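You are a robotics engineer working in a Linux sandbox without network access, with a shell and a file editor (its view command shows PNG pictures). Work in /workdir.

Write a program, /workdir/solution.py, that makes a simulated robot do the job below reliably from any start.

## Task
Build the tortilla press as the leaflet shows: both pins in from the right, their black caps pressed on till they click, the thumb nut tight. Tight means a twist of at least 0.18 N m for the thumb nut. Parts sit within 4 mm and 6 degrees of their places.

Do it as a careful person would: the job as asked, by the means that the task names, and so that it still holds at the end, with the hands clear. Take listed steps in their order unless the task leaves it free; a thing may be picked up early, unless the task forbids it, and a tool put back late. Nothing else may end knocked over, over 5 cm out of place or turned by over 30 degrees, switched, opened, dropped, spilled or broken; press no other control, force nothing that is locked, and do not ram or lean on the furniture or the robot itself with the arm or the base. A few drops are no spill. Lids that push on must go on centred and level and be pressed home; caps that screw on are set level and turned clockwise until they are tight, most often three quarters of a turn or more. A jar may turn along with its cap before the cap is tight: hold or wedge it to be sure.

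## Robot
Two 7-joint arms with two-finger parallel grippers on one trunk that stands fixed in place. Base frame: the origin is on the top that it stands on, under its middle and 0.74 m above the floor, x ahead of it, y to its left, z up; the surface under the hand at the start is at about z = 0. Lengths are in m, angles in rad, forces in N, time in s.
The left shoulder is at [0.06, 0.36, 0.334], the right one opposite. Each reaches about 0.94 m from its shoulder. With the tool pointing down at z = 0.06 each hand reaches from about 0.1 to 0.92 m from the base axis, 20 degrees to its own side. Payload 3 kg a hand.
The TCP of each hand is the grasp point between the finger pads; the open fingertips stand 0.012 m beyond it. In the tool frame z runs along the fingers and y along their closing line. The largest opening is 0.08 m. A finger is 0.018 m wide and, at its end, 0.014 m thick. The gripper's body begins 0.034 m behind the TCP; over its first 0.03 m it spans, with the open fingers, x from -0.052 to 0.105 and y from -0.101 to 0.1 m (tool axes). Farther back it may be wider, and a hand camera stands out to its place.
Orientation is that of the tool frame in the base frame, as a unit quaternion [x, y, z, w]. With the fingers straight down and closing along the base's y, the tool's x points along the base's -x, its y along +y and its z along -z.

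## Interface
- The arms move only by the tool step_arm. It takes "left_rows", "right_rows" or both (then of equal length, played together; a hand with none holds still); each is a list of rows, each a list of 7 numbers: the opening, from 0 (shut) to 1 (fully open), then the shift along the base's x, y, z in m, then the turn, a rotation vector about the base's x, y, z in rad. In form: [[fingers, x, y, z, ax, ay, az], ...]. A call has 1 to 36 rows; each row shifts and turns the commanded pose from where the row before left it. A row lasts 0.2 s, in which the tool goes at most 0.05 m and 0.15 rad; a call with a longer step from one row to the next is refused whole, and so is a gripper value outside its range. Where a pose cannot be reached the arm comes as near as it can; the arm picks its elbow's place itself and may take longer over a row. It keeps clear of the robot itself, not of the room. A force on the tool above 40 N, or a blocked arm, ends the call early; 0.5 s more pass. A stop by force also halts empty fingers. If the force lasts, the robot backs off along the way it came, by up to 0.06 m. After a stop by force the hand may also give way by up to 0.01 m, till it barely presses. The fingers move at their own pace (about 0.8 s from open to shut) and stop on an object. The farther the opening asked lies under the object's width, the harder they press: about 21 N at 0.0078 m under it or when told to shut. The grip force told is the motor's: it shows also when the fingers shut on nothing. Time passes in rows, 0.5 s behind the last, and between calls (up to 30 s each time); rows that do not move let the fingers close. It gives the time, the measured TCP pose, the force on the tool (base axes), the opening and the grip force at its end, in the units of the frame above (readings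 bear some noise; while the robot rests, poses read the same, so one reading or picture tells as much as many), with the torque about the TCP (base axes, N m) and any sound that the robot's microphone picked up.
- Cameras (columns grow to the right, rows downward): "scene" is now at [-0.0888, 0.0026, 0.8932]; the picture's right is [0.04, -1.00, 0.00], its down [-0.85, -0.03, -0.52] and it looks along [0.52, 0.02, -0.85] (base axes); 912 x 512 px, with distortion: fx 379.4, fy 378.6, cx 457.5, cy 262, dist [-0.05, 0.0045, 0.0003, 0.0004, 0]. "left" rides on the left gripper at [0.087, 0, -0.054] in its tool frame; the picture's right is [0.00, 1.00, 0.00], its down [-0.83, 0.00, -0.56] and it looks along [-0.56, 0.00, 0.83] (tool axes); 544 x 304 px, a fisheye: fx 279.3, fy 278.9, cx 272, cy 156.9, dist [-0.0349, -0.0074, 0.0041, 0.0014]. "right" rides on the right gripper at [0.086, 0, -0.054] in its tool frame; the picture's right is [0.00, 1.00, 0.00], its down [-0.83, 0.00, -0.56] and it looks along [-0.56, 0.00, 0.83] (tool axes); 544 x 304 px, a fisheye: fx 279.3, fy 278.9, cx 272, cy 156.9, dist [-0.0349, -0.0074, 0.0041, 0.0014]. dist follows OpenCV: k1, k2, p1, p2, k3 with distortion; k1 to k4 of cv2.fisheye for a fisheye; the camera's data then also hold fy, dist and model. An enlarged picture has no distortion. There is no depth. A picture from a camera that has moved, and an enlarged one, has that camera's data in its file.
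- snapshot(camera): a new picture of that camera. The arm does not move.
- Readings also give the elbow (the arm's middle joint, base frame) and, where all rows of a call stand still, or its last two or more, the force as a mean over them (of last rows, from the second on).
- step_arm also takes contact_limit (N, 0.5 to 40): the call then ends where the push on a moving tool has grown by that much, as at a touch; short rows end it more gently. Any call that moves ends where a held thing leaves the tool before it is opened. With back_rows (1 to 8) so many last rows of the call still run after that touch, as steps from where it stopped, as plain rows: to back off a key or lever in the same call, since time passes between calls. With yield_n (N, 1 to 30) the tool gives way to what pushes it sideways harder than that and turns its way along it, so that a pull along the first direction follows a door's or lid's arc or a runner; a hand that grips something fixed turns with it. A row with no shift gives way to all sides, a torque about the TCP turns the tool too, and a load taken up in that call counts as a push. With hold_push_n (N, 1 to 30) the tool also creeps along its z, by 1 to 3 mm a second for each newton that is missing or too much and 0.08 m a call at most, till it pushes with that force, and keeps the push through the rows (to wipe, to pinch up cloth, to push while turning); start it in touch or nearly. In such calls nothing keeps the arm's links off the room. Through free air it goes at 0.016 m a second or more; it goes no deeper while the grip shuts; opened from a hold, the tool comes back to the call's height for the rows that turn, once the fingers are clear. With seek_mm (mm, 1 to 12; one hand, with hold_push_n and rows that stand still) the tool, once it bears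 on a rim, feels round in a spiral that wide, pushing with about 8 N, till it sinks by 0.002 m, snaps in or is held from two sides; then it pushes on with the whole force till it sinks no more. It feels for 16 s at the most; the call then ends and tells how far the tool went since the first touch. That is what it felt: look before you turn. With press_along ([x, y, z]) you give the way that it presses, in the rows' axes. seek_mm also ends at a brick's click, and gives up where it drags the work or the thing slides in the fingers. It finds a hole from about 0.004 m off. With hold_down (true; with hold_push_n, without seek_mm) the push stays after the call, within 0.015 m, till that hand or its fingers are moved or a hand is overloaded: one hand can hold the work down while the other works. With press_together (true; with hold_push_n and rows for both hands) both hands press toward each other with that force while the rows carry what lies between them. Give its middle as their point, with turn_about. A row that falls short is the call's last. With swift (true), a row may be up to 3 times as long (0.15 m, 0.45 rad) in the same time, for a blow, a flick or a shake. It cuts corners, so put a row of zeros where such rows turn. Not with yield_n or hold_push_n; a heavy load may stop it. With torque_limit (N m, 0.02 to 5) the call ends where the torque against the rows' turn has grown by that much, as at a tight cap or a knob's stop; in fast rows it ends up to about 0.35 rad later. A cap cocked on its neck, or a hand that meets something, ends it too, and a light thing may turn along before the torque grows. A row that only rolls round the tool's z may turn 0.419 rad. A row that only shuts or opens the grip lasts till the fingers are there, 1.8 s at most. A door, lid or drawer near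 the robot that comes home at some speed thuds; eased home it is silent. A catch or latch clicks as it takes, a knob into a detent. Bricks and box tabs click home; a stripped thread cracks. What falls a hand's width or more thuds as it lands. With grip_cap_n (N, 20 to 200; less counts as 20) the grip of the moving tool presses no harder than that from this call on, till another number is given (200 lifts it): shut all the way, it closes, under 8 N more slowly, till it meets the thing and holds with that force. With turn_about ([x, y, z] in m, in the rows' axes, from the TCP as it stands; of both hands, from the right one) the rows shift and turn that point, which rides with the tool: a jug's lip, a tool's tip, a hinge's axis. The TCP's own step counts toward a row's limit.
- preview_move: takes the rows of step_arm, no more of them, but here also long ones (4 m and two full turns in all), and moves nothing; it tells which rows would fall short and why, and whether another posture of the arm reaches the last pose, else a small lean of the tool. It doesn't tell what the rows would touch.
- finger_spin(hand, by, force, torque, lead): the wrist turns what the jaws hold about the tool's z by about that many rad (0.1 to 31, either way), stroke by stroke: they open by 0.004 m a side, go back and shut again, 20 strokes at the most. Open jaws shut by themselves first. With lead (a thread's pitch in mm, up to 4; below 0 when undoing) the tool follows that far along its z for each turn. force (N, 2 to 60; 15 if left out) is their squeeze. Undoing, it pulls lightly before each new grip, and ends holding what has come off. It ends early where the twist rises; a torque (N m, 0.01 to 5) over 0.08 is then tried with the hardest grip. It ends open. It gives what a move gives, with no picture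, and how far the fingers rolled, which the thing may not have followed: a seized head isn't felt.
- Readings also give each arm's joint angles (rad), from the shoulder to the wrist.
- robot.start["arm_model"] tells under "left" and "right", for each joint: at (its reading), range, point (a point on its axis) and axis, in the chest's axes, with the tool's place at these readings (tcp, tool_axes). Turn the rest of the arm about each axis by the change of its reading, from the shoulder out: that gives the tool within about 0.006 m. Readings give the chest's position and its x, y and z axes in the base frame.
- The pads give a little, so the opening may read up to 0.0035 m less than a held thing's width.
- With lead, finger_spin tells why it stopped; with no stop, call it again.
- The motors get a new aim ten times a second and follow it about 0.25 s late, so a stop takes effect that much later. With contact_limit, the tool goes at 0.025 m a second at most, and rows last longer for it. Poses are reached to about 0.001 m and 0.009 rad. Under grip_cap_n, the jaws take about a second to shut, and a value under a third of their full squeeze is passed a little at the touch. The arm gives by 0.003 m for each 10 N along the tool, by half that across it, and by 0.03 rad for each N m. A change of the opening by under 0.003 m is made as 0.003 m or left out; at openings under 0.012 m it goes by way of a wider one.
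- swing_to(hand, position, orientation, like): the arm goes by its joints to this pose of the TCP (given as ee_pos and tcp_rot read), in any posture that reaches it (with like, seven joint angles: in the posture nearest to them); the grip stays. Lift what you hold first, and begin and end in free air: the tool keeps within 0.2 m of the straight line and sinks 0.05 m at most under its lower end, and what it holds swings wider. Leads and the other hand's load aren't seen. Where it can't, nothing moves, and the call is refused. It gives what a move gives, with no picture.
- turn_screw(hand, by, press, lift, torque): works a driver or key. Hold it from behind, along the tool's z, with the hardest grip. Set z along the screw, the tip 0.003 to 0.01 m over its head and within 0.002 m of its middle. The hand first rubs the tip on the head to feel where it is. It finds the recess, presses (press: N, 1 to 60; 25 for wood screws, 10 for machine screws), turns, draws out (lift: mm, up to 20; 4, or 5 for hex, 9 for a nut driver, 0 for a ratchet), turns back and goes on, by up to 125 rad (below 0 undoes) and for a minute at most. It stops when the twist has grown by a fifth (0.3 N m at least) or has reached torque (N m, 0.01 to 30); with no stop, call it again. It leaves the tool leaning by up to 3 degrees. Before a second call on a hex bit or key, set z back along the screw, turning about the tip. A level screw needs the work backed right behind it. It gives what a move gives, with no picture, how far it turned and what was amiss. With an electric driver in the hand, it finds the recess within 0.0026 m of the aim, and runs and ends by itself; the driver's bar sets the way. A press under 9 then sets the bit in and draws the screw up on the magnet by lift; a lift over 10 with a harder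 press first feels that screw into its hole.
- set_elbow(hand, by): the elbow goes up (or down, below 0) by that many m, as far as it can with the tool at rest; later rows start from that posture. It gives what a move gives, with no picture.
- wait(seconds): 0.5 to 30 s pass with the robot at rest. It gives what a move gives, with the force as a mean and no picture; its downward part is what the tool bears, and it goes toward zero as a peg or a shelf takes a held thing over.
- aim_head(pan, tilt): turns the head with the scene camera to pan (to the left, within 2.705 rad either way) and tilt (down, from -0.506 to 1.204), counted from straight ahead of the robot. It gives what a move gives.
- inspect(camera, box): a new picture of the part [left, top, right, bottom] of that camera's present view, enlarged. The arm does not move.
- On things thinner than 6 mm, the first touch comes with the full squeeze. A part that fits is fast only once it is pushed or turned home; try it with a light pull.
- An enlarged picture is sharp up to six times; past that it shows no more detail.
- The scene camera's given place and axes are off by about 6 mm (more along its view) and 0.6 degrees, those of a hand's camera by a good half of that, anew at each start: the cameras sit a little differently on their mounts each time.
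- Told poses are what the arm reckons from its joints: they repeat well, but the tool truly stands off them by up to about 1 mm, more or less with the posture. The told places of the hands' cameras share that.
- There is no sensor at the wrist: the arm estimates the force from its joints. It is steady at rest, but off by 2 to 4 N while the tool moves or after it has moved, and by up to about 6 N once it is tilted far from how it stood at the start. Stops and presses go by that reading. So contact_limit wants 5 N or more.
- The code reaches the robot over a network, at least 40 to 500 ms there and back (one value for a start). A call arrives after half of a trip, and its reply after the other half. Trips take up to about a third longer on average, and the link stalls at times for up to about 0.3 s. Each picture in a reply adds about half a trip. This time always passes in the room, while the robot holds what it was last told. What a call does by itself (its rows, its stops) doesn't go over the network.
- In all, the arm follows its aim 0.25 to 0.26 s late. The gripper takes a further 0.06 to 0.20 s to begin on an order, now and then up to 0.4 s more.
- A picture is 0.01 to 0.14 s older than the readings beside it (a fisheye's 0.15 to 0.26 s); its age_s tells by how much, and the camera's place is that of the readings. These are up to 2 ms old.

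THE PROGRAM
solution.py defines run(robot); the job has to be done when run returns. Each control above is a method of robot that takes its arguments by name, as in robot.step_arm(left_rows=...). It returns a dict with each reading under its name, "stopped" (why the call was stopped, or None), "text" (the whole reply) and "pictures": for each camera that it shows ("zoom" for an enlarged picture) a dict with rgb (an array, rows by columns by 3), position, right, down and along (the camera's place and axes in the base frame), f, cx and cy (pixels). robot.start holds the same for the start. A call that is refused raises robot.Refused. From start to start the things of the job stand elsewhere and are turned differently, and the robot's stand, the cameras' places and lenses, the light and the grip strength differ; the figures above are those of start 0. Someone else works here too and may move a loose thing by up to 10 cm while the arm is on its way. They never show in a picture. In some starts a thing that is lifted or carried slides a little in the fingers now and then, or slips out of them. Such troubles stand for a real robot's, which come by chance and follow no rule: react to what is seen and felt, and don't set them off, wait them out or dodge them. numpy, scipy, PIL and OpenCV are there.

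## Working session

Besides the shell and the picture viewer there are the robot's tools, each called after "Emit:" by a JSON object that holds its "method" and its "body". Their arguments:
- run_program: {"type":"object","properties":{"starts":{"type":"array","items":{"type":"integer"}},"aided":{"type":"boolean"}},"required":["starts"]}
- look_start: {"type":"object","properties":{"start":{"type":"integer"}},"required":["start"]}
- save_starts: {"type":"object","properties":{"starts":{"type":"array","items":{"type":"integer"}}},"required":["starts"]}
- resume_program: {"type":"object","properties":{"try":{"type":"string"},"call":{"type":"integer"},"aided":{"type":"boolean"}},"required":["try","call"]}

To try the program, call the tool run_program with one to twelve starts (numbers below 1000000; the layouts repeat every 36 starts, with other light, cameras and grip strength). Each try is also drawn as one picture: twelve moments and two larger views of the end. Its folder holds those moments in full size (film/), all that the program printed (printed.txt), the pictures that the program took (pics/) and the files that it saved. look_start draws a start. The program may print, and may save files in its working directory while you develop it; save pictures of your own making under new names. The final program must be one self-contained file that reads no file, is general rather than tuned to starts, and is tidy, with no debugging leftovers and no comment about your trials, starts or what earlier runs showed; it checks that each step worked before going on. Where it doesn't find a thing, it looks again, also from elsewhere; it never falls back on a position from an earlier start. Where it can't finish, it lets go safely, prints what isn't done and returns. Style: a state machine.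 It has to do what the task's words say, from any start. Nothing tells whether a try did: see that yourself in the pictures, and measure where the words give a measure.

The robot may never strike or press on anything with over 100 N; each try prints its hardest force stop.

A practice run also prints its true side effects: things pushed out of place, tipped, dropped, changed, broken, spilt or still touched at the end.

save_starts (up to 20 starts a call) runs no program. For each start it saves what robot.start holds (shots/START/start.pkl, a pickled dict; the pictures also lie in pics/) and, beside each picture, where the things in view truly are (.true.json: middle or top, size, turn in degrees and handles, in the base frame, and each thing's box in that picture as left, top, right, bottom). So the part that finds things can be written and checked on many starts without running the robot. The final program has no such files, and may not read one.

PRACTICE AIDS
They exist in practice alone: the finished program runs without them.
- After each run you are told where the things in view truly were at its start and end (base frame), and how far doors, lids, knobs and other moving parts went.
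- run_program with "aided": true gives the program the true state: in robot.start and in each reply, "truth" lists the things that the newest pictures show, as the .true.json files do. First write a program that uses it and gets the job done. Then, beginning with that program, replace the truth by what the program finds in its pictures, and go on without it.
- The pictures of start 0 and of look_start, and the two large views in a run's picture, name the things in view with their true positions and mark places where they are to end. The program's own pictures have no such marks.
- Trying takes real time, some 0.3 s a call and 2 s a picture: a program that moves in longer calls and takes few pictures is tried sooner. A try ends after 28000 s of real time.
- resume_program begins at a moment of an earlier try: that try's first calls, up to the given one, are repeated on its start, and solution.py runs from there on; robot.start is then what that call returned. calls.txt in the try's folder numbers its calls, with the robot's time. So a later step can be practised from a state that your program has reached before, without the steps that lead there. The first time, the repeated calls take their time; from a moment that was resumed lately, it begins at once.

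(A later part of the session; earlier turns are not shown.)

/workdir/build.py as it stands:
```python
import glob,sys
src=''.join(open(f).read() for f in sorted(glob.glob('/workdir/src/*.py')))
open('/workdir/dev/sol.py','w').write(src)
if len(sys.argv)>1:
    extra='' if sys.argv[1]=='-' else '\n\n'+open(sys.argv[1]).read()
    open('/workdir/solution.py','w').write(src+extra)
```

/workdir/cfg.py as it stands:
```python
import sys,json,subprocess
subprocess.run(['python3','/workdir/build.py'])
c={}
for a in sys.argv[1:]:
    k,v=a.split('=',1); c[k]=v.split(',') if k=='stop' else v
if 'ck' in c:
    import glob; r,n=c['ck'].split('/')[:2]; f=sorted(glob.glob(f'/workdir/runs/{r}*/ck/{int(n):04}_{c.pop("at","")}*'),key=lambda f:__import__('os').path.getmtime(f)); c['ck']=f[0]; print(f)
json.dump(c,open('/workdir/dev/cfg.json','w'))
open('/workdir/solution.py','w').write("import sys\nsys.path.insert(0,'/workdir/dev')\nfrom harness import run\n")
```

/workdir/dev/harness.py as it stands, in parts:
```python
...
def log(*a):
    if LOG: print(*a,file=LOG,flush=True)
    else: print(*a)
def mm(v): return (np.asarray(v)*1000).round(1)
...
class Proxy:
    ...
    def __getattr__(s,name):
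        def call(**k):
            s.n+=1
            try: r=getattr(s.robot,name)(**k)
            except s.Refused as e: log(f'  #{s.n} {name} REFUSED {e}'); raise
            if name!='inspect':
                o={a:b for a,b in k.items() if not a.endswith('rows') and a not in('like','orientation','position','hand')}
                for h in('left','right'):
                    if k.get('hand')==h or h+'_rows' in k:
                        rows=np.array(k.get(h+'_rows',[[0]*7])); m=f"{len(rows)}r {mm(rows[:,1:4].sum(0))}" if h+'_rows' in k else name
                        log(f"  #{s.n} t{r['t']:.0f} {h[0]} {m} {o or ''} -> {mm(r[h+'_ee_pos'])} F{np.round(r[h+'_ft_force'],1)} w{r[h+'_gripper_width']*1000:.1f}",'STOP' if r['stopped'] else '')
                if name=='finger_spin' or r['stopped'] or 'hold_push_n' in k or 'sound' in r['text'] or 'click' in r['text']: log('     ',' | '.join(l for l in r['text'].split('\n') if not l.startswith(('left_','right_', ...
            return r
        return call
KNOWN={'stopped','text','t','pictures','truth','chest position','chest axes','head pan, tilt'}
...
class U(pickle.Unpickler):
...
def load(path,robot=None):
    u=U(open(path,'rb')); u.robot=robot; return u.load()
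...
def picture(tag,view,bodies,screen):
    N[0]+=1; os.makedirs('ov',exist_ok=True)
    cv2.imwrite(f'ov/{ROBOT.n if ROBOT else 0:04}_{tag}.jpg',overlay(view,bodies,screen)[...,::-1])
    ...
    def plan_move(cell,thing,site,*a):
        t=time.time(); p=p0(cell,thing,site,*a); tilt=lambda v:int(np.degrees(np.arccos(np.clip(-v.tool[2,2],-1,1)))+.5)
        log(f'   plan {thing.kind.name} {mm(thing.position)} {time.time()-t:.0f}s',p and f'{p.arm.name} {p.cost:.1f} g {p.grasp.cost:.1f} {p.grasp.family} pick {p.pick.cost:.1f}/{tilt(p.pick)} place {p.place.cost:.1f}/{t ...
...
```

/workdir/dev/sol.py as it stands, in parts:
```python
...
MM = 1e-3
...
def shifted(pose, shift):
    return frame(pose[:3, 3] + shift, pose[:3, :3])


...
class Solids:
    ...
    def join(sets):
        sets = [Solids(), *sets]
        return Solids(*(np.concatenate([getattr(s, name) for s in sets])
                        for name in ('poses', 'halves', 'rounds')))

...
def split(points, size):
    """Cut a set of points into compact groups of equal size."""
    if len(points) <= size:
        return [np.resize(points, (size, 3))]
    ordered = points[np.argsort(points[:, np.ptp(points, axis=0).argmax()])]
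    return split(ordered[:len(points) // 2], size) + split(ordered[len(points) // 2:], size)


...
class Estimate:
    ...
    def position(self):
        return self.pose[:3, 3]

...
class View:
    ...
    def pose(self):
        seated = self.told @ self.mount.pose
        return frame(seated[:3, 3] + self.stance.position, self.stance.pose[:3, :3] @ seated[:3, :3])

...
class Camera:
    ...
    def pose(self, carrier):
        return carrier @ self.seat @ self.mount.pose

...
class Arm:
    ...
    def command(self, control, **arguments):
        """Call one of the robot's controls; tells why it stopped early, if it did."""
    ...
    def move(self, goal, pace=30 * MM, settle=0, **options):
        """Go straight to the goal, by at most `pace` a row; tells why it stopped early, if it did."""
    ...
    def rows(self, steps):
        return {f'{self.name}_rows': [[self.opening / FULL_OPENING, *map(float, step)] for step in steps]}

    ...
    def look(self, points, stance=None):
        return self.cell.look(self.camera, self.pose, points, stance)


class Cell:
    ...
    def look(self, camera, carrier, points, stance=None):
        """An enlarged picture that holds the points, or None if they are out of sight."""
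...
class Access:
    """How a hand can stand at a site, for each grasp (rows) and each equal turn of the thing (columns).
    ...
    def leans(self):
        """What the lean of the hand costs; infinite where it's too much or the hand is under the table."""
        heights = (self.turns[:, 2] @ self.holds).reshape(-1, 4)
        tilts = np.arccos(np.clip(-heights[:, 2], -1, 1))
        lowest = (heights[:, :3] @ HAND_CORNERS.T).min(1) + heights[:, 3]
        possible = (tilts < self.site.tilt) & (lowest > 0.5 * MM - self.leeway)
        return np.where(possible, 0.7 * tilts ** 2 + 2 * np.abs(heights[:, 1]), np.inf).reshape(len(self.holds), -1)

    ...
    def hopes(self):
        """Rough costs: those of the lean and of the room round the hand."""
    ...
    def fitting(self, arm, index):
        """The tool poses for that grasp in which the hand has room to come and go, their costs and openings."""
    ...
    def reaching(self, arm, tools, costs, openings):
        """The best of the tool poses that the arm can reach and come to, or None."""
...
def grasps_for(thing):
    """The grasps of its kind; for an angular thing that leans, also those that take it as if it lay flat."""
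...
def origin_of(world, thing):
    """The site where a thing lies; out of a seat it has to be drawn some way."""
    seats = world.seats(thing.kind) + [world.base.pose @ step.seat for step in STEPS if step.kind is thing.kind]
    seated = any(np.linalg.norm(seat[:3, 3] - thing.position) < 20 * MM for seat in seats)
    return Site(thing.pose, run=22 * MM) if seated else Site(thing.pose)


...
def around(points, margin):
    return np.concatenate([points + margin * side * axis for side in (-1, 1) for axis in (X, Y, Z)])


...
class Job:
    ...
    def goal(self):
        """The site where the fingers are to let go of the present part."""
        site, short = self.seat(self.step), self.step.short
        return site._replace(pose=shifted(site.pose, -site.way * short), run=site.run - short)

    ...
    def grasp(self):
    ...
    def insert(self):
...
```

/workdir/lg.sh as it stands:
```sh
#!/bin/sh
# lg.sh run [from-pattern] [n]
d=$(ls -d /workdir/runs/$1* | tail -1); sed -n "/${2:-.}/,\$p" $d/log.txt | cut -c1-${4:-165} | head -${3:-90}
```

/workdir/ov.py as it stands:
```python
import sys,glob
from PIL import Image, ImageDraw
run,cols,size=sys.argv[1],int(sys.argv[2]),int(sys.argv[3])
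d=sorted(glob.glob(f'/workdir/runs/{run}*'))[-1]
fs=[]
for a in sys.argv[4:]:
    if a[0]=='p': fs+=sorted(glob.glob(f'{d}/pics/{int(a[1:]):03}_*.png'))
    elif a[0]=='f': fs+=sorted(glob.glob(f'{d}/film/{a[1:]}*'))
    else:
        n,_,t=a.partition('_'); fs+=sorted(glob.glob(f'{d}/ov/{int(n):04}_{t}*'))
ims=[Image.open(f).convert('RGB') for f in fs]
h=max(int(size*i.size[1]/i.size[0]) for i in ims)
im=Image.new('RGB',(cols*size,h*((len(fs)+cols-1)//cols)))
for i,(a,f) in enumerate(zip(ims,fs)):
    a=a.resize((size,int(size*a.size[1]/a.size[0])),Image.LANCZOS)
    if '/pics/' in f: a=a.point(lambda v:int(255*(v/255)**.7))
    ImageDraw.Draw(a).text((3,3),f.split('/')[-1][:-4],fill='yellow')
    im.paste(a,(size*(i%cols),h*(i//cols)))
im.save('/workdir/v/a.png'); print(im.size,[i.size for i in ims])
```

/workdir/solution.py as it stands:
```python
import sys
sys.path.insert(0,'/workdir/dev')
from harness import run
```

```bash
cd /workdir && ./lg.sh 015 "== #.* insert" 100
```

```text
== #198 insert
  #199 t298 l 20r [ -0.8 -88.5   0. ] {'contact_limit': 8} -> [582.8 126.3  45.1] F[ 0.5  0.9 -0.3] w7.0 
  #200 t299 l 1r [0. 0. 0.]  -> [582.8 126.3  45.2] F[0.5 0.8 0.5] w24.0 
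  #201 t301 l 7r [ 0.5 10.7 59. ]  -> [583.2 137.1 104.2] F[-0.8 -1.2 -0.2] w24.0 
== #201 push_pin
  #202 t302 l 1r [0. 0. 0.]  -> [583.2 137.1 104.1] F[-0.9 -1.1 -0.1] w0.0 
  #203 t306 l swing_to  -> [583.3 226.3  88. ] F[-1.1 -1.7  0.9] w0.0 
  #205 t310 l 8r [  0.   0. -40.]  -> [583.3 226.   48.1] F[0.1 0.4 2.5] w0.0 
  #206 t315 l 22r [ -0.8 -97.2   0. ] {'contact_limit': 8} -> [583.6 129.   48.3] F[-0.4  4.   0.3] w0.0 
  #207 t317 l 4r [ 0.2 25.  26. ]  -> [583.1 153.3  73.9] F[-1.6 -1.2  0.3] w0.0 
== #207 choose
   plan cap [ 645.3 -279.1   14.9] 11s right 4.7 g 0.7 (0, 1, 0, 0) pick 0.3/0 place 0.5/0 [430.  -35.   60.1]
   plan cap [607.9 -90.8   9.8] 5s None
== #207 approach
  #208 t336 l swing_to  -> [419.9 359.8 419.9] F[-0.2 -0.6  1.5] w0.0 
  #210 t338 r 1r [0. 0. 0.]  -> [ 419.7 -360.2  420. ] F[1.5 1.4 0. ] w33.8 
  #211 t341 r swing_to  -> [ 645.4 -278.6   81.3] F[1.7 0.4 0.8] w33.8 
  #213 t343 r 3r [ 0.  0. -0.]  -> [ 645.3 -278.8   81.6] F[1.8 0.4 0.9] w33.8 
   resight cap True 0.90 d [0.3 0.4 0.2] [-0.  -0.  -1.8] at [ 645.6 -278.6   15.1] [-0.  0.  1.]
  #215 t345 r 3r [  0.3   0.4 -29.8]  -> [ 645.4 -278.5   51.7] F[2.2 0.7 0.3] w33.8 
   resight cap True 0.90 d [-0.  -0.   0.2] [-0.   0.  -8.9] at [ 645.6 -278.7   15.3] [0. 0. 1.]
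  #217 t347 r 1r [-0.  0. 30.]  -> [ 645.6 -278.6   81.9] F[ 1.2 -0.2  0.8] w33.8 
== #217 choose
   plan cap [ 645.6 -278.7   15.3] 9s right 4.5 g 0.7 (0, 1, 0, 0) pick 0.0/0 place 0.4/0 [430.  -35.   60.1]
== #217 approach
  #218 t357 r 1r [0. 0. 0.]  -> [ 645.6 -278.5   81.7] F[ 1.2 -0.2  0.9] w33.8 
  #219 t358 r swing_to  -> [ 645.7 -278.6   81.7] F[0.8 0.9 0.3] w33.8 
  #221 t361 r 3r [0. 0. 0.]  -> [ 645.7 -278.6   81.7] F[0.9 0.9 0.2] w33.8 
   resight cap True 0.89 d [ 0.2  0.1 -0.2] [-0.  -0.  -3.5] at [ 645.8 -278.6   15.1] [0. 0. 1.]
  #223 t363 r 4r [  0.2   0.1 -30.2]  -> [ 646.  -279.    51.7] F[ 1.8  0.9 -0.3] w33.8 
   resight cap True 0.90 d [-0.1  0.   0.1] [ 0.  -0.  -8.2] at [ 645.7 -278.6   15.2] [-0.  0.  1.]
  #225 t365 r 2r [ 0.  0. 30.]  -> [ 645.1 -279.1   81.5] F[ 1.7  0.5 -0.3] w33.8 
== #225 choose
   plan cap [ 645.7 -278.6   15.2] 9s right 4.5 g 0.7 (0, 1, 0, 0) pick 0.1/0 place 0.4/0 [430.  -35.   60.1]
== #225 approach
  #226 t374 r 1r [0. 0. 0.]  -> [ 645.3 -279.    81.6] F[ 1.6  0.6 -0.4] w33.8 
  #227 t375 r swing_to  -> [ 646.1 -278.3   81.6] F[2.  0.4 0.2] w33.8 
  #229 t378 r 3r [0. 0. 0.]  -> [ 646.  -278.6   81.7] F[2.  0.3 0.2] w33.8 
   resight cap True 0.89 d [-0.1 -0.1 -0.1] [ 0.  -0.  -2.1] at [ 645.6 -278.7   15.1] [-0.  0.  1.]
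  #231 t380 r 4r [ -0.1  -0.1 -30.1]  -> [ 645.4 -278.7   51.5] F[1.1 0.8 1. ] w33.8 
   resight cap True 0.89 d [0.  0.  0.3] [-0.   0.  -3.9] at [ 645.6 -278.7   15.4] [0. 0. 1.]
== #232 grasp
  #233 t383 r 7r [0.  0.  0.3]  -> [ 645.6 -278.6   52.3] F[0.9 0.9 0.5] w33.8 
  #234 t385 r 4r [ -0.  -0. -30.] {'contact_limit': 8} -> [ 645.6 -278.9   22.2] F[1.  0.6 1.7] w33.8 
  #235 t386 r 1r [0. 0. 0.]  -> [ 645.6 -278.9   22. ] F[1.  0.7 1.7] w17.0 
  #236 t388 r 5r [ 0.  0. 44.]  -> [ 645.8 -278.9   66.3] F[ 0.4 -0.1  0.6] w17.0 
== #236 carry
   load True 0.93 d [ 0.6 -0.4 -1.3] [-0.2 -0.4 -0. ]
  #238 t390 r swing_to  -> [ 554.8 -133.3  290.8] F[1.2 0.1 0. ] w17.0 
  #239 t392 r swing_to  -> [430.5 -34.4 109.4] F[1.3 1.1 0. ] w17.0 
== #240 lay_down
   load True 0.75 d [-0.2 -0.2 -0.1] [-0.  -0.1 -0. ]
  #242 t396 r 8r [ -0.2   0.2 -40.1]  -> [431.1 -34.4  69.5] F[0.9 0.8 0.8] w17.0 
  #243 t397 r 3r [ 0.   0.  -4.5] {'contact_limit': 8} -> [431.2 -34.   67.5] F[1.4 1.  0.6] w17.0 STOP
      stopped in row 2 (right hand): the force on the tool changed by as much as was asked
  #244 t398 r 1r [0. 0. 0.]  -> [431.2 -34.   67.4] F[1.4 1.1 0.6] w34.0 
  #245 t400 r 7r [ 0.4 -0.3 60. ]  -> [431.4 -34.6 127.1] F[1.3 0.4 0.1] w34.0 
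== #245 choose
   plan cap [430.7 -34.5  62.2] 1s right 2.2 g 0.5 (0, 1, 310, 0) pick 1.2/50 place 0.5/40 
== #245 approach
  #246 t402 r 1r [0. 0. 0.]  -> [431.4 -34.6 127.1] F[1.4 0.3 0.1] w34.0 
  #247 t407 r swing_to  -> [420.6 -83.  427.2] F[ 1.  -2.7 -0.3] w34.0 
  #248 t409 r swing_to  -> [420.  -82.8 106.6] F[ 0.4 -1.7 -0.1] w34.0 
  #250 t412 r 3r [ 0. -0.  0.]  -> [420.2 -82.8 107. ] F[ 0.4 -1.6 -0.1] w34.0 
   resight cap True 0.99 d [-0.1 -0.  -0.6] [-0.1  0.   2.9] at [430.5 -34.5  61.6] [0. 0. 1.]
  #252 t414 r 4r [  5.9  22.3 -19.8]  -> [426.9 -60.5  87.2] F[ 1.4 -1.5 -0.1] w34.0 
   resight cap True 1.00 d [-0.2 -1.1  0.2] [-0.   0.  -0.6] at [430.4 -35.6  61.8] [0. 0. 1.]
== #253 grasp
  #254 t417 r 7r [-0.4 -1.   0.2]  -> [425.6 -61.8  87.1] F[ 1.1 -1.1 -0.2] w34.0 
  #255 t419 r 4r [  3.8  22.7 -19.3] {'contact_limit': 8} -> [430.  -39.6  67.7] F[ 1.6 -1.9  0.2] w34.0 
  #256 t420 r 1r [0. 0. 0.]  -> [430.  -39.6  67.8] F[ 1.6 -1.9  0.3] w17.0 
  #257 t422 r 5r [ 0.  0. 44.]  -> [429.8 -39.  111.9] F[ 1.5 -1.1 -0.5] w17.0 
== #257 carry
   load True 0.82 d [ 0.1 -0.1 -0.2] [ 0.2  0.1 -0.3]
  #259 t427 r swing_to  -> [537.1 -66.4 202.8] F[ 1.  -1.2  0. ] w17.0 
  #260 t429 r swing_to  -> [580.3 -90.1  86.2] F[ 0.7 -0.8  1.4] w17.0 
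== #261 brace
  #262 t431 l 1r [0. 0. 0.]  -> [419.8 359.9 420. ] F[ 0.1 -0.8  1.4] w0.0 
  #263 t434 l swing_to  -> [582.9 133.   88.1] F[-0.3 -0.4  2.7] w0.0 
  #265 t437 l 8r [  0.   0. -40.]  -> [582.3 132.7  48.4] F[-0.4 -0.6  2.1] w0.0 
  #266 t439 l 7r [-0. -4.  0.]  -> [582.3 129.1  48.6] F[0.2 2.3 1.5] w0.0 
== #266 line_up
   load True 0.83 d [-1.3 -0.   0.4] [-0.  -0.1  0. ]
   register 0.69 d [0.4 0.1 0.1] [ 0.  -0.   0.2] at [480.2  23.   -0.1]
   confirm long pin 0.49 d [0.1 0.1 0.1] [-0.2  0.   0.1]
  #268 t442 r 8r [  1.    1.2 -38.5]  -> [581.2 -88.9  47.5] F[ 0.8 -0.5  1.5] w17.0 
   load True 0.81 d [ 0.7 -0.2 -0.7] [-0.1 -2.   0.1]
   register 0.72 d [ 0.   0.1 -0.1] [-0.   0.  -0.1] at [480.3  23.1  -0.2]
   confirm long pin 0.62 d [0.2 0.  0. ] [-0.1 -0.  -0.1]
  #270 t445 r 7r [ 0.1 -0.3 -1.1]  -> [581.9 -88.9  47.3] F[ 0.9 -0.6  0.9] w17.0 
  #271 t447 r 7r [-0.3 -0.3 -0.8]  -> [581.2 -89.3  46.1] F[ 0.9 -0.3  1.2] w17.0 
   load True 0.81 d [ 0.5 -0.4 -0.5] [-0. -1. -0.]
   register 0.72 d [ 0.  -0.  -0.2] [-0.  0.  0.] at [480.3  23.1  -0.4]
   confirm long pin 0.63 d [ 0.2 -0.   0.1] [-0.  -0.  -0.1]
  #273 t449 r 7r [ 0.4 -0.1 -0.8]  -> [581.8 -89.3  45.3] F[ 1.3 -0.4  0.4] w17.0 
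   load True 0.79 d [0.2 0.1 0.2] [ 0.  -0.2 -0. ]
   register 0.73 d [-0.2 -0.2 -0.1] [ 0.  -0.   0.2] at [480.1  22.9  -0.4]
   confirm long pin 0.61 d [0.1 0.1 0.1] [-0.1  0.  -0.1]
togo 15.0
  #275 t451 r 5r [0. 6. 0.]  -> [581.4 -83.6  45.3] F[ 1.5 -1.3  0. ] w17.0 
```

```bash
cd /workdir && ./lg.sh 015 "#275" 200 | grep -v "^ *$" | head -62; python3 ov.py 015 3 600 $(ls runs/015*/ov | grep "head\|help" | sed 's/.jpg//') 267 274 
```

```text
  #275 t451 r 5r [0. 6. 0.]  -> [581.4 -83.6  45.3] F[ 1.5 -1.3  0. ] w17.0 
  #276 t453 l 3r [0. 0. 0.]  -> [582.3 129.2  48.7] F[0.2 2.6 1.5] w0.0 
  #276 t453 r 3r [0. 2. 0.]  -> [582.4 -82.3  46.2] F[ 1.2 -3.2  1.5] w17.0 
togo 8.0
  #277 t454 l 3r [0. 0. 0.]  -> [582.3 129.1  48.7] F[0.3 2.5 1.7] w0.0 
  #277 t454 r 3r [0. 2. 0.]  -> [582.2 -80.2  46.2] F[ 1.8 -2.3  2.2] w17.0 
togo 5.9
  #278 t455 l 3r [0. 0. 0.]  -> [582.3 129.1  48.7] F[0.2 2.6 1.6] w0.0 
  #278 t455 r 3r [0. 2. 0.]  -> [582.  -78.   46.2] F[ 1.7 -2.2  2.5] w17.0 
togo 3.7
  #279 t456 l 3r [0. 0. 0.]  -> [582.3 129.   48.7] F[0.3 2.5 1.6] w0.0 
  #279 t456 r 3r [0. 2. 0.]  -> [581.9 -76.2  46.4] F[ 1.2 -2.   2.7] w17.0 
togo 1.9
  #280 t458 l 3r [0. 0. 0.]  -> [582.3 129.2  48.7] F[0.3 2.6 1.6] w0.0 
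  #280 t458 r 3r [0. 2. 0.]  -> [582.  -75.8  46.4] F[ 0.8 -4.5  2.8] w17.0 
togo 1.5
  #281 t459 l 3r [-0.  -1.5 -0. ]  -> [583.1 129.6  48.2] F[-0.2  5.5  1.9] w0.0 
  #281 t459 r 3r [0.  1.5 0. ]  -> [582.1 -75.2  46.5] F[ 0.9 -7.4  3.1] w17.0 
togo 0.9
  #282 t460 l 3r [-0.  -1.5 -0. ]  -> [583.3 129.6  48.5] F[-1.   7.3  2. ] w0.0 
  #282 t460 r 3r [0.  1.5 0. ]  -> [582.7 -74.4  46.5] F[ 0.8 -8.6  3. ] w17.0 
togo 0.1
  #283 t461 l 3r [-0.  -1.5 -0. ]  -> [583.4 129.3  48.2] F[-0.9 10.9  2.3] w0.0 
  #283 t461 r 3r [0.  1.5 0. ]  -> [582.7 -74.6  46.6] F[  0.5 -10.8   3.4] w17.0 
togo 0.3
  #284 t463 l 3r [-0.  -1.5 -0. ]  -> [584.  129.1  48.5] F[-2.  13.3  2. ] w0.0 
  #284 t463 r 3r [0.  1.5 0. ]  -> [582.9 -74.7  46.5] F[ -1.5 -14.6   4. ] w17.0 
togo 0.4
  #285 t464 l 3r [-0.  -1.5 -0. ]  -> [584.  129.1  48.3] F[-1.8 15.6  2.7] w0.0 
  #285 t464 r 3r [0.  1.5 0. ]  -> [582.9 -74.6  46.6] F[ -2.3 -18.1   4.4] w17.0 
togo 0.3
  #286 t465 l 3r [-0.  -1.5 -0. ]  -> [584.4 128.9  48.9] F[-3.1 19.3  2.3] w0.0 
  #286 t465 r 3r [0.  1.5 0. ]  -> [583.  -74.7  46.5] F[ -2.3 -20.    4.4] w17.0 
togo 0.4
  #287 t466 l 3r [-0.  -1.5 -0. ]  -> [584.4 128.9  48.8] F[-3.1 21.8  3.2] w0.0 
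  #287 t466 r 3r [0.  1.5 0. ]  -> [582.9 -74.7  46.6] F[ -2.3 -23.1   4.8] w17.0 
togo 0.4
  #288 t468 l 3r [-0.  -1.5 -0. ]  -> [584.5 129.   48.8] F[-3.8 23.8  3.9] w0.0 
  #288 t468 r 3r [0.  1.5 0. ]  -> [583.1 -74.6  46.6] F[ -5.2 -25.7   5.5] w17.0 
togo 0.3
  #289 t469 l 3r [-0.  -1.5 -0. ]  -> [584.7 129.   49. ] F[-3.9 27.7  4. ] w0.0 
  #289 t469 r 3r [0.  1.5 0. ]  -> [583.2 -74.6  46.6] F[ -5.6 -29.    5.8] w17.0 
togo 0.3
  #290 t470 l 3r [-0.  -1.5 -0. ]  -> [585.  128.9  49. ] F[-5.3 29.9  4.1] w0.0 
  #290 t470 r 3r [0.  1.5 0. ]  -> [583.2 -74.6  46.6] F[ -5.3 -30.6   6. ] w17.0 
togo 0.3
elbow: [0.2799, -0.2441, 0.5459]
left joints allow a turn about the tool's z of: [6.109, -1.047]
right joints allow a turn about the tool's z of: [1.396, -4.189]
chest position: [-0.0, -0.0, 0.3342]
chest axes: [[1.0, 0.0, 0.0002], [0.0, 1.0, 0.0], [-0.0002, 0.0, 1.0]]
head pan, tilt: [0.215, 1.011]
   load True 0.85 d [ 0.7 -0.1 -0.4] [ 0.2  1.  -0.2]
  #292 t471 r 1r [0. 0. 0.]  -> [583.5 -68.4  46.3] F[  0.1 -19.2   3.2] w34.0 
  #293 t473 r 5r [ -2.1 -26.7  29.7]  -> [579.8 -85.3  74.9] F[ 1.  -1.7 -0.6] w34.0 
Traceback (most recent call last):
  File "/workdir/dev/harness.py", line 75, in run
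    g=dict(globals(),job=job,robot=robot); exec(open(CFG['exp']).read(),g); return
                                           ~~~~^^^^^^^^^^^^^^^^^^^^^^^^^^^
  File "<string>", line 29, in <module>
  File "/workdir/dev/sol.py", line 1393, in go
    raise Trouble(f'the {self.name} hand fell short: {stopped}')
(1800, 1800) [(912, 514), (544, 544), (544, 544), (544, 544), (544, 544), (544, 544), (544, 544), (544, 544)]
```

View /workdir/v/a.png

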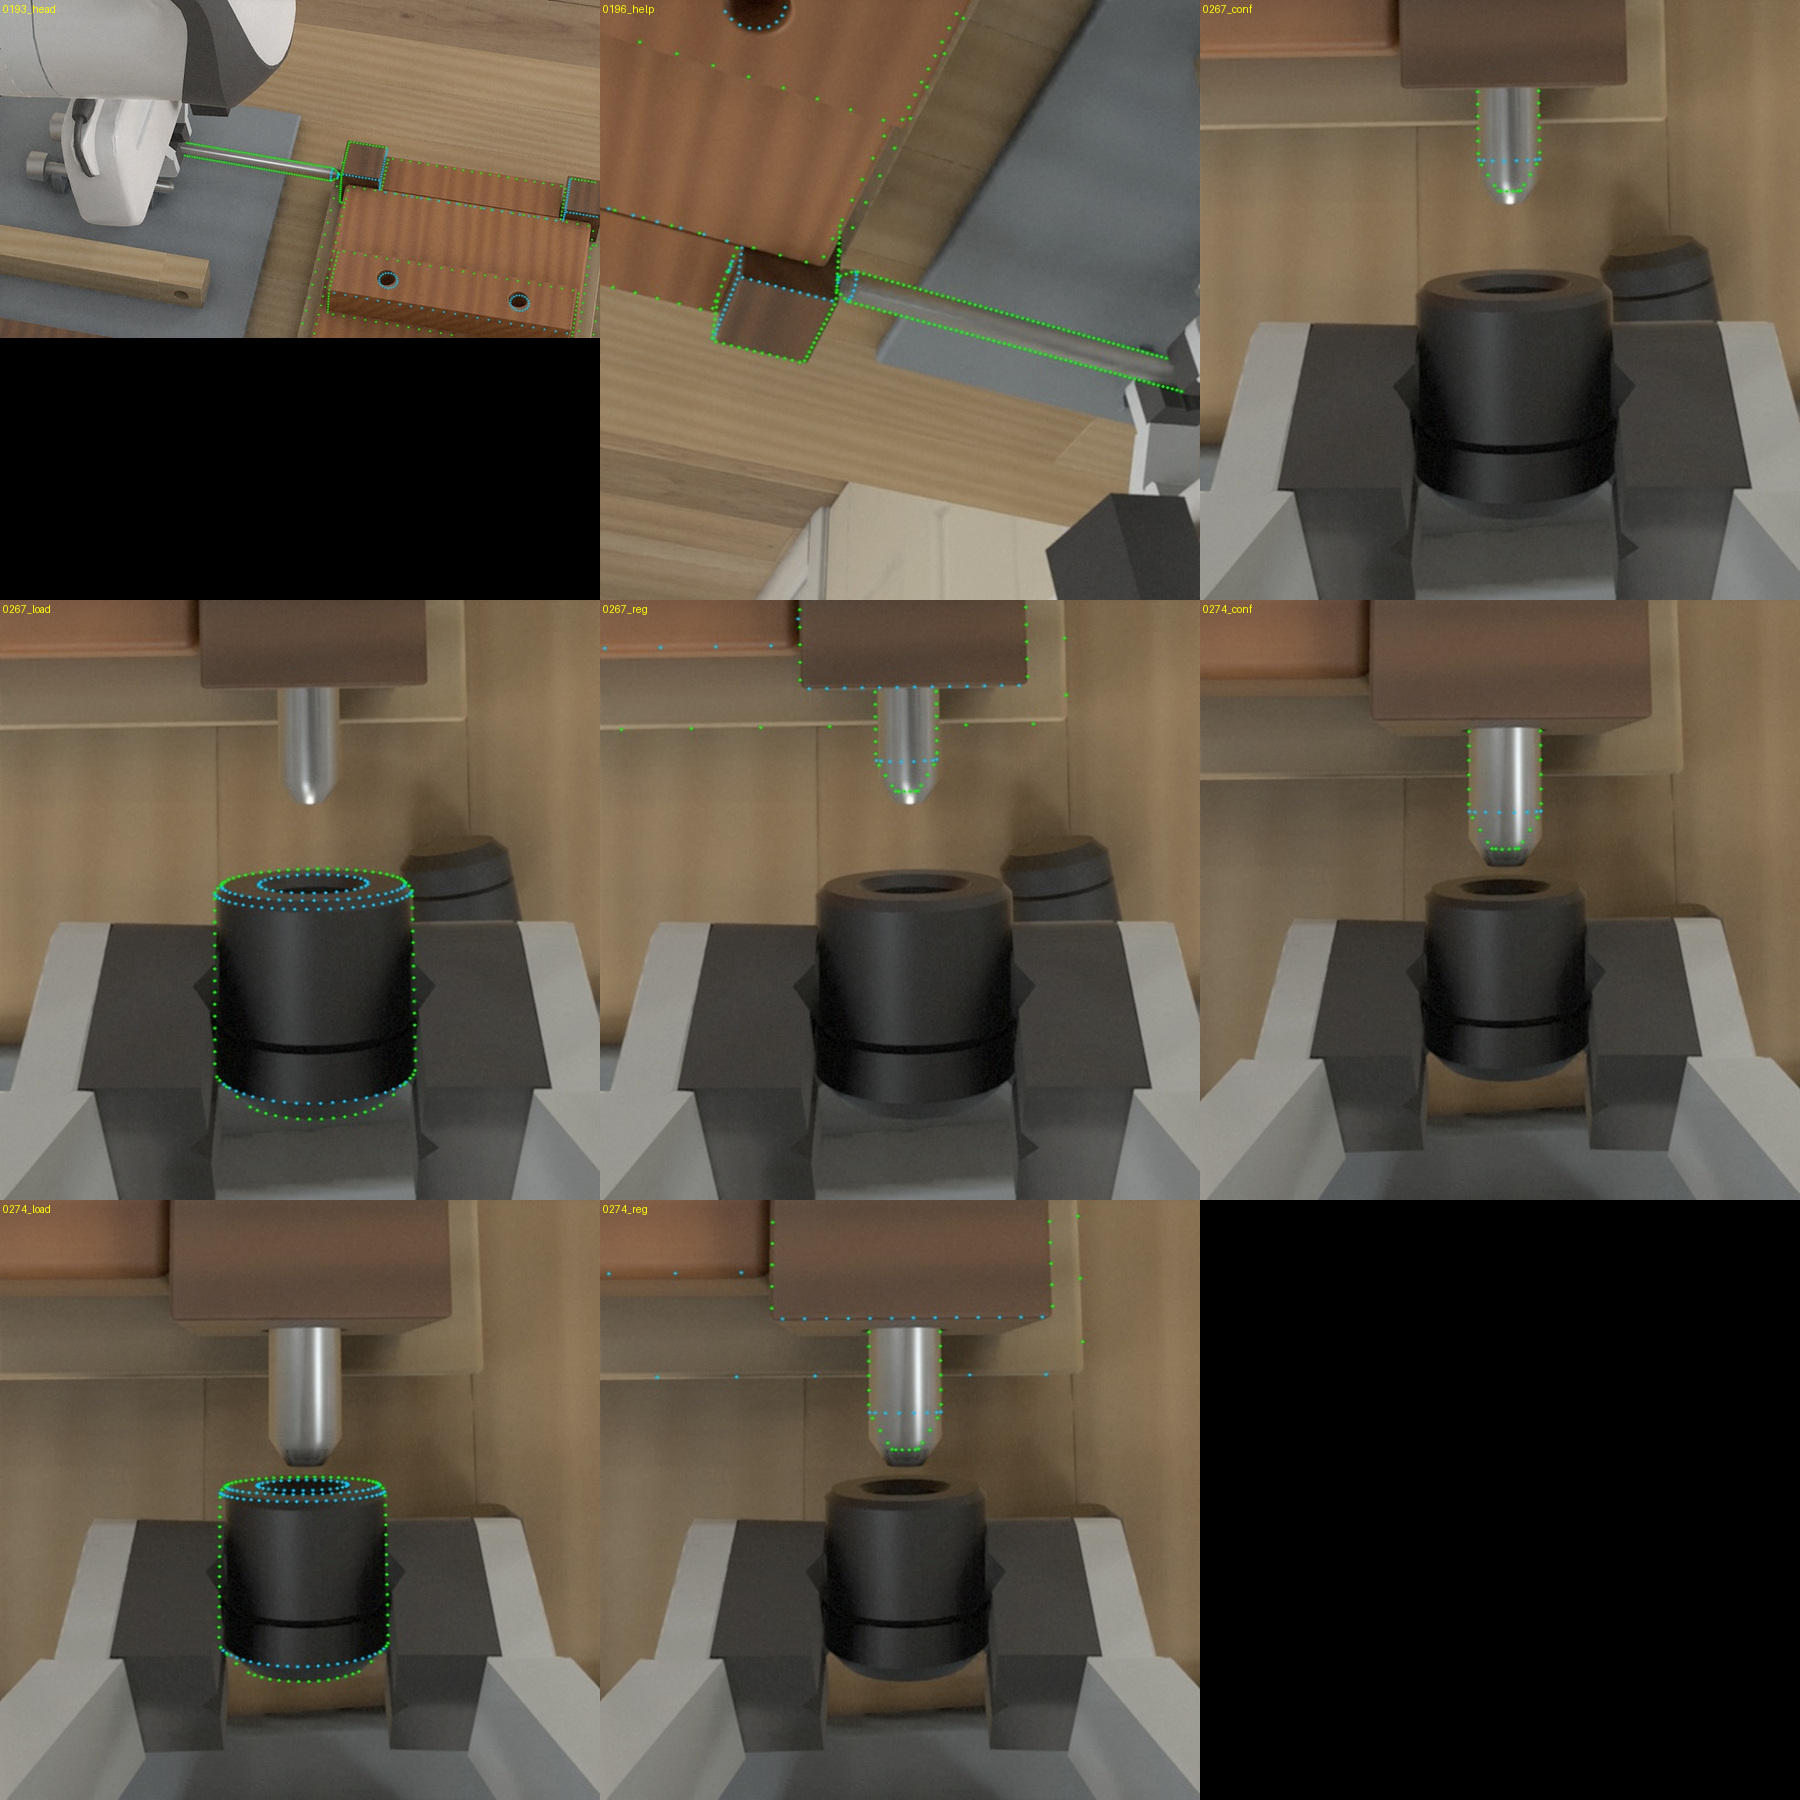

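```bash
cd /workdir && python3 ov.py 015 2 800 291 p291 p193; ls runs/015_start2 runs/015_start2/film; tail -5 runs/015_start2/calls.txt
```

```text
(1600, 800) [(544, 544)]
runs/015_start2:
calls.txt
ck
film
film.png
fits
log.txt
ov
pics
printed.txt
solution.py
views.pkl

runs/015_start2/film:
00_247s.png
01_262s.png
02_275s.png
03_291s.png
04_308s.png
05_335s.png
06_377s.png
07_397s.png
08_419s.png
09_442s.png
10_466s.png
11_473s.png
289 468.8 s step_arm
290 470.0 s step_arm
291 470.2 s inspect
292 471.4 s step_arm
293 473.0 s step_arm
```

View /workdir/v/a.png

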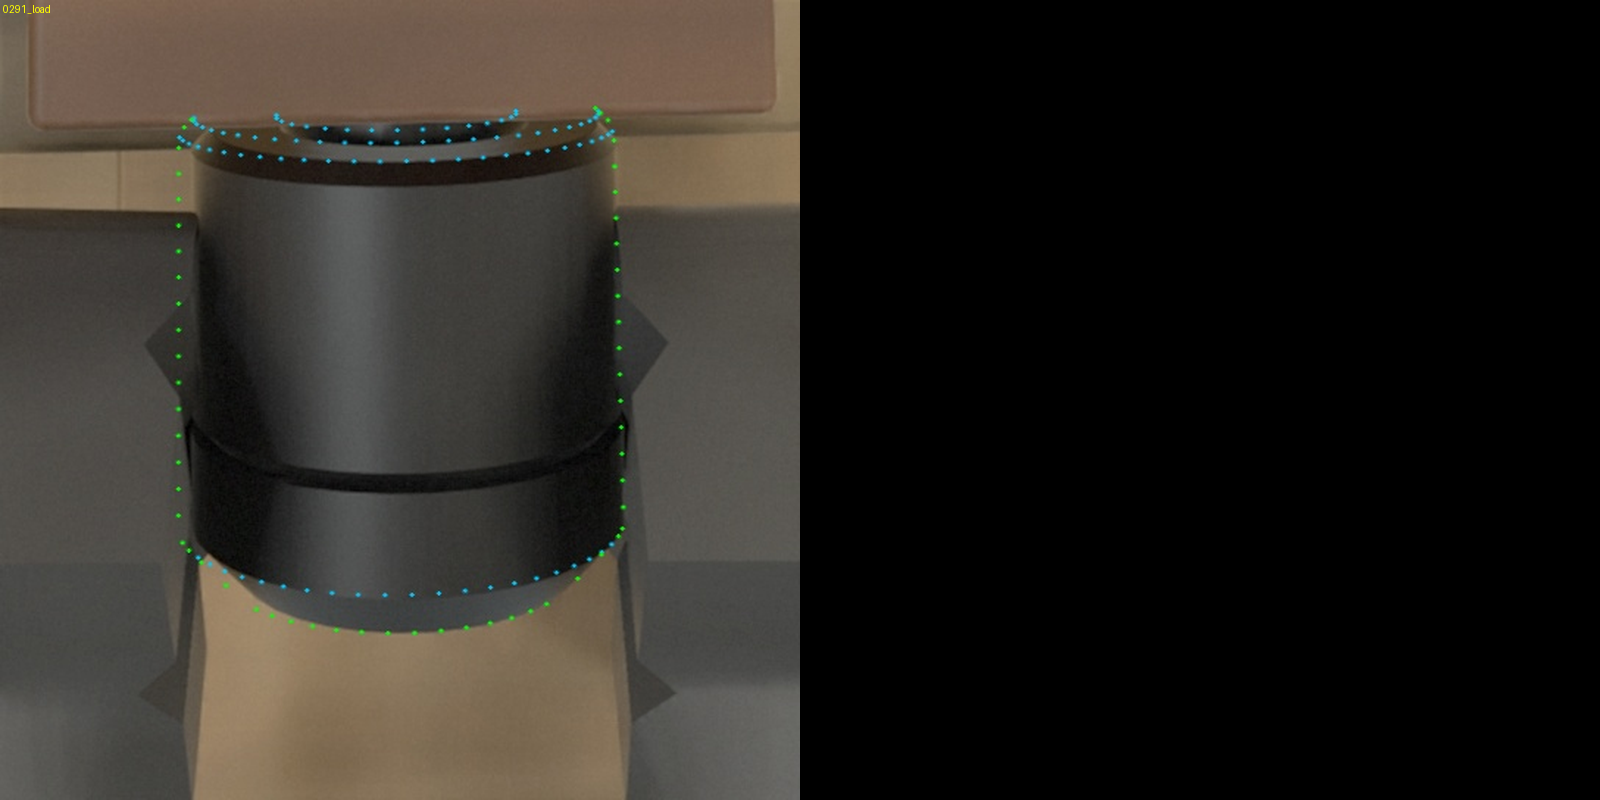

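```bash
cd /workdir && python3 - <<'E'
p='dev/harness.py'; s=open(p).read()
i=s.index("                if name=='finger_spin' or"); j=s.index("            return r\n")
s=s[:i]+'''                odd=[l for l in r['text'].split('\\n') if l.strip() and not l.startswith(('left_','right_','t:','chest','head')) and 'joints allow' not in l]
                if odd: log('     ',' | '.join(odd).replace("; the commanded pose now lies on the row's line, as far along as the tool got",'').replace('the force on the tool changed by as much as was asked','touch')[:500])
'''+s[j:]
open(p,'w').write(s)
E
cat > exp/s3.py <<'E'
cell=job.cell
L,R=cell.left,cell.right; way=job.plan.site.way
def both(a,b,n=2):
    R.command('step_arm',**R.rows([np.r_[way*a*MM,0,0,0]]+[np.zeros(6)]*n),**L.rows([np.r_[-way*b*MM,0,0,0]]+[np.zeros(6)]*n))
    log('   sep',mm((L.pose-R.pose)[:3,3]),[k for k in cell.readings if k not in KNOWN and not k.startswith(('left','right'))])
R.move(shifted(R.aim,way*0.014),pace=2*MM,settle=2)
for i in range(5): both(3,3)
log(cell.readings['text'])
both(-14,-14,4)
both(0,-20,3)
v=R.look(around(job.part.corners,0.03)); picture('cap',v,[job.part],v.screen)
for i in range(3): both(-3,0,3)
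v=R.look(around(job.part.corners,0.03)); picture('cap',v,[job.part],v.screen)
E
python3 cfg.py ck=015_start2/274 at=insert exp=/workdir/exp/s3.py
```

```text
['/workdir/runs/015_start2/ck/0274_insert.pkl']
```

Emit:
{"method": "resume_program", "body": {"try": "015_start2", "call": 274}}

```text
start 2: the program ran to its end; ended at 466 s after 13 calls; force stops 0; side effects: press hinge cap is still touched; picture: runs/016_start2/film.png
truly, at the start (base frame, m): short post middle [0.64, -0.148, 0.029], turned -14.0 degrees; tall post middle [0.585, -0.211, 0.058], turned 92.0 degrees; short post middle [0.645, -0.318, 0.029], turned 10.0 degrees; tall post middle [0.583, -0.151, 0.058], turned 92.0 degrees; press plate middle [0.432, -0.268, 0.027], turned -174.0 degrees; dowel middle [0.333, 0.186, 0.024], turned 67.0 degrees; dowel middle [0.297, 0.357, 0.018], turned -55.0 degrees; pressure block middle [0.435, 0.254, 0.013], turned 90.0 degrees; press lever middle [0.5, 0.29, 0.038], turned -180.0 degrees; red grip middle [0.344, 0.266, 0.021], turned -25.0 degrees; long pin middle [0.62, 0.288, 0.022], turned 78.0 degrees; short pin middle [0.565, 0.256, 0.022], turned 87.0 degrees; thumb nut middle [0.314, 0.432, 0.009], turned -75.0 degrees; pin cap middle [0.645, -0.279, 0.015], turned 92.0 degrees; pin cap middle [0.608, -0.09, 0.009], turned 10.0 degrees; pin board middle [0.49, 0.284, 0.012], turned 90.0 degrees
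truly, at the end (base frame, m): short post middle [0.582, -0.047, 0.037], turned -91.0 degrees; tall post middle [0.383, 0.047, 0.064], turned 89.0 degrees; short post middle [0.583, 0.088, 0.037], turned 89.0 degrees; tall post middle [0.382, 0.0, 0.064], turned 89.0 degrees; press plate middle [0.505, 0.022, 0.053], turned 89.0 degrees; dowel middle [0.333, 0.186, 0.024], turned 67.0 degrees; dowel middle [0.297, 0.357, 0.018], turned -55.0 degrees; pressure block middle [0.435, 0.254, 0.013], turned 90.0 degrees; press lever middle [0.5, 0.289, 0.038], turned -180.0 degrees; red grip middle [0.344, 0.266, 0.021], turned -25.0 degrees; long pin middle [0.582, 0.019, 0.042], turned -101.0 degrees; short pin middle [0.565, 0.256, 0.022], turned 92.0 degrees; thumb nut middle [0.314, 0.432, 0.009], turned -75.0 degrees; pin cap middle [0.581, -0.071, 0.041], turned 171.0 degrees; press base middle [0.48, 0.022, 0.016], turned 89.0 degrees; pin board middle [0.49, 0.284, 0.012], turned 90.0 degrees
```

```bash
cd /workdir && ./lg.sh 016 . 100 | grep -v "^left_[jwt]\|^right_[jwt]\|chest\|elbow"
```

```text
  #275 t452 r 9r [ 0.1 14.   0. ]  -> [582.  -75.9  46.4] F[ 1.3 -2.8  3.1] w17.0 
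  #276 t453 l 3r [-0. -3. -0.]  -> [583.5 129.1  48.3] F[-0.4  7.   2. ] w0.0 
  #276 t453 r 3r [0. 3. 0.]  -> [582.2 -75.6  46.4] F[ 0.9 -6.5  3.3] w17.0 
   sep [  1.3 204.7   1.9] []
  #277 t454 l 3r [-0. -3. -0.]  -> [583.8 128.8  48.7] F[-1.8 13.2  1.8] w0.0 
  #277 t454 r 3r [0. 3. 0.]  -> [582.8 -74.9  46.5] F[ -0.3 -10.8   3.9] w17.0 
      heard: snap
   sep [  1.  203.7   2.2] ['heard']
  #278 t456 l 3r [-0. -3. -0.]  -> [584.1 128.7  48.6] F[-2.  17.5  2.3] w0.0 
  #278 t456 r 3r [0. 3. 0.]  -> [582.9 -74.9  46.6] F[ -2.3 -16.    4.7] w17.0 
   sep [  1.2 203.6   2. ] []
  #279 t457 l 3r [-0. -3. -0.]  -> [584.3 128.6  48.8] F[-2.5 23.6  1.8] w0.0 
  #279 t457 r 3r [0. 3. 0.]  -> [582.9 -74.9  46.6] F[ -2.4 -21.1   4.7] w17.0 
   sep [  1.4 203.5   2.2] []
  #280 t458 l 3r [-0. -3. -0.]  -> [584.8 128.4  48.9] F[-4.3 29.6  2.9] w0.0 
  #280 t458 r 3r [0. 3. 0.]  -> [583.1 -75.   46.5] F[ -6.2 -26.4   6.3] w17.0 
   sep [  1.7 203.4   2.4] []
t: 458.1
left_ee_pos: [0.5848, 0.1284, 0.0489]
left_ft_force: [-4.3, 29.6, 2.9]
left_mean force: [-4.17, 29.69, 2.3]
left_gripper_width: 0.0
left_grasp_force: 23.5
right_ee_pos: [0.5831, -0.075, 0.0465]
right_ft_force: [-6.2, -26.4, 6.3]
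right_mean force: [-5.03, -26.94, 5.85]
right_gripper_width: 0.017
right_grasp_force: 30.8
left joints allow a turn about the tool's z of: [6.109, -1.047]
right joints allow a turn about the tool's z of: [1.396, -4.189]
head pan, tilt: [0.215, 1.011]
  #281 t460 l 5r [ 0.1 14.   0. ]  -> [583.3 128.9  48.8] F[0.6 3.3 1.6] w0.0 
  #281 t460 r 5r [ -0.1 -14.   -0. ]  -> [582.3 -74.9  46.5] F[ 1.7 -2.7  2.7] w17.0 
   sep [  1.  203.8   2.3] []
  #282 t461 l 4r [ 0.1 20.   0. ]  -> [582.8 147.5  48.3] F[ 0.5 -3.1 -0.2] w0.0 
  #282 t461 r 4r [0. 0. 0.]  -> [581.8 -74.2  46.5] F[ 1.5 -1.2  2.8] w17.0 
   sep [  1.  221.7   1.8] []
  #284 t463 l 4r [0. 0. 0.]  -> [582.8 147.7  48.4] F[ 0.6 -3.1 -0.2] w0.0 
  #284 t463 r 4r [-0. -3. -0.]  -> [581.2 -75.   46.2] F[1.9 3.  2.7] w17.0 
   sep [  1.6 222.7   2.2] []
  #285 t464 l 4r [0. 0. 0.]  -> [582.8 147.7  48.3] F[ 0.6 -3.1 -0.1] w0.0 
  #285 t464 r 4r [-0. -3. -0.]  -> [580.9 -75.4  46.2] F[2.5 7.1 2.4] w17.0 
   sep [  1.9 223.1   2.1] []
  #286 t466 l 4r [0. 0. 0.]  -> [582.8 147.7  48.3] F[ 0.6 -3.1 -0.1] w0.0 
  #286 t466 r 4r [-0. -3. -0.]  -> [580.9 -78.2  46.2] F[1.1 7.7 2.3] w17.0 
   sep [  1.9 225.9   2.1] []
```

```bash
cd /workdir && cat tr.py | head -20; python3 - <<'E'
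import json,glob
seen={}
for f in sorted(glob.glob('shots/*/pics/*scene*.true.json'))[:12]:
    d=json.load(open(f)); d=d if isinstance(d,list) else d.get('things',d)
    for t in d:
        seen.setdefault(t['name'],set()).add(tuple(t.get('size',())))
for k,v in seen.items(): print(k,list(v)[:4])
E
```

```text
import json,glob,collections
def truth(s):
    out=[]
    for c in ('scene','left','right'):
        for t in json.load(open(f'shots/{s}/pics/000_{c}.true.json'))['things']:
            if not any(o['name']==t['name'] and o['centre']==t['centre'] for o in out): out.append(t)
    return out
if __name__=='__main__':
    D=collections.defaultdict(list)
    for s in range(36):
        for t in truth(s): D[t['name']].append((s,t))
    for n,l in D.items():
        print(n,len(l),set(tuple(t['size']) for s,t in l), set(k for s,t in l for k in t))
    for n in ('press base','press plate','press lever','long pin','short pin'):
        print(n)
        print('; '.join(f"{s}:{t['centre']} {t['yaw']:.0f} {t['tilt']}" for s,t in D[n]))
short post [(0.024, 0.026, 0.046)]
tall post [(0.022, 0.026, 0.1)]
press plate [(0.15, 0.18, 0.042)]
dowel [(0.01, 0.01, 0.036)]
pressure block [(0.11, 0.028, 0.014)]
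press lever [(0.022, 0.233, 0.063)]
red grip [(0.026, 0.026, 0.03)]
long pin [(0.018, 0.018, 0.186)]
short pin [(0.018, 0.018, 0.096)]
thumb nut [(0.028, 0.028, 0.012)]
pin cap [(0.018, 0.018, 0.018)]
press base [(0.17, 0.25, 0.032)]
post board [(0.26, 0.33, 0.026)]
pin board [(0.28, 0.33, 0.023)]
```

```bash
cd /workdir && cat > dev/t18.py <<'E'
"""t18.py checkpoint x y : why can't the thing near x,y (mm) be planned?"""
import sys; sys.path.insert(0,'/workdir/dev')
from harness import *
job,name=load(sys.argv[1]); cell=job.cell; w=job.world
p=np.array([float(sys.argv[2]),float(sys.argv[3])])*MM
thing=min([t for t in w.things if t.kind.holds],key=lambda t:np.linalg.norm(t.position[:2]-p))
print(thing.kind.name,mm(thing.position),thing.pose[:3,2].round(2),thing.pose[2,:3].round(2),thing.score)
for t in w.things:
    if np.linalg.norm(t.position-thing.position)<0.15: print('  ',t.kind.name,mm(t.position))
grasps=grasps_for(thing)
start=Access(cell,thing,origin_of(w,thing),grasps); end=Access(cell,thing,job.goal(),grasps,getattr(job,'beside',None))
for n,a in(('start',start),('end',end)):
    print(n,'leans',np.isfinite(a.leans.min(1)).sum(),'hopes',np.isfinite(a.hopes.min(1)).sum(),'of',len(grasps))
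    for arm in cell.arms:
        ok=[i for i in np.argsort(a.hopes.min(1))[:40] if np.isfinite(a.hopes[i].min())]
        f=[a.fitting(arm,i) for i in ok]
        print('  ',arm.name,'fitting',sum(len(x[0])>0 for x in f),'reaching',sum(bool(len(x[0]) and a.reaching(arm,*x)) for x in f),'of',len(ok))
t=time.time(); p=plan_move(cell,thing,job.goal(),getattr(job,'beside',None)); print(time.time()-t,p and (p.cost,p.arm.name,p.grasp.family,mm(p.site.pose[:3,3])))
E
OMP_NUM_THREADS=1 python3 dev/t18.py runs/015_start2/ck/0217_choose.pkl 608 -90
```

```text
cap [607.9 -90.8   9.8] [ 0.36  0.07 -0.93] [-0.33  0.15 -0.93] 0.5961632152074837
   long pin [581.5  21.9  42.2]
   short post [581.2 -45.8  46. ]
   cap [607.9 -90.8   9.8]
start leans 144 hopes 67 of 581
   left fitting 0 reaching 0 of 40
   right fitting 0 reaching 0 of 40
end leans 427 hopes 209 of 581
   left fitting 40 reaching 0 of 40
   right fitting 40 reaching 40 of 40
4.605123519897461 None
```

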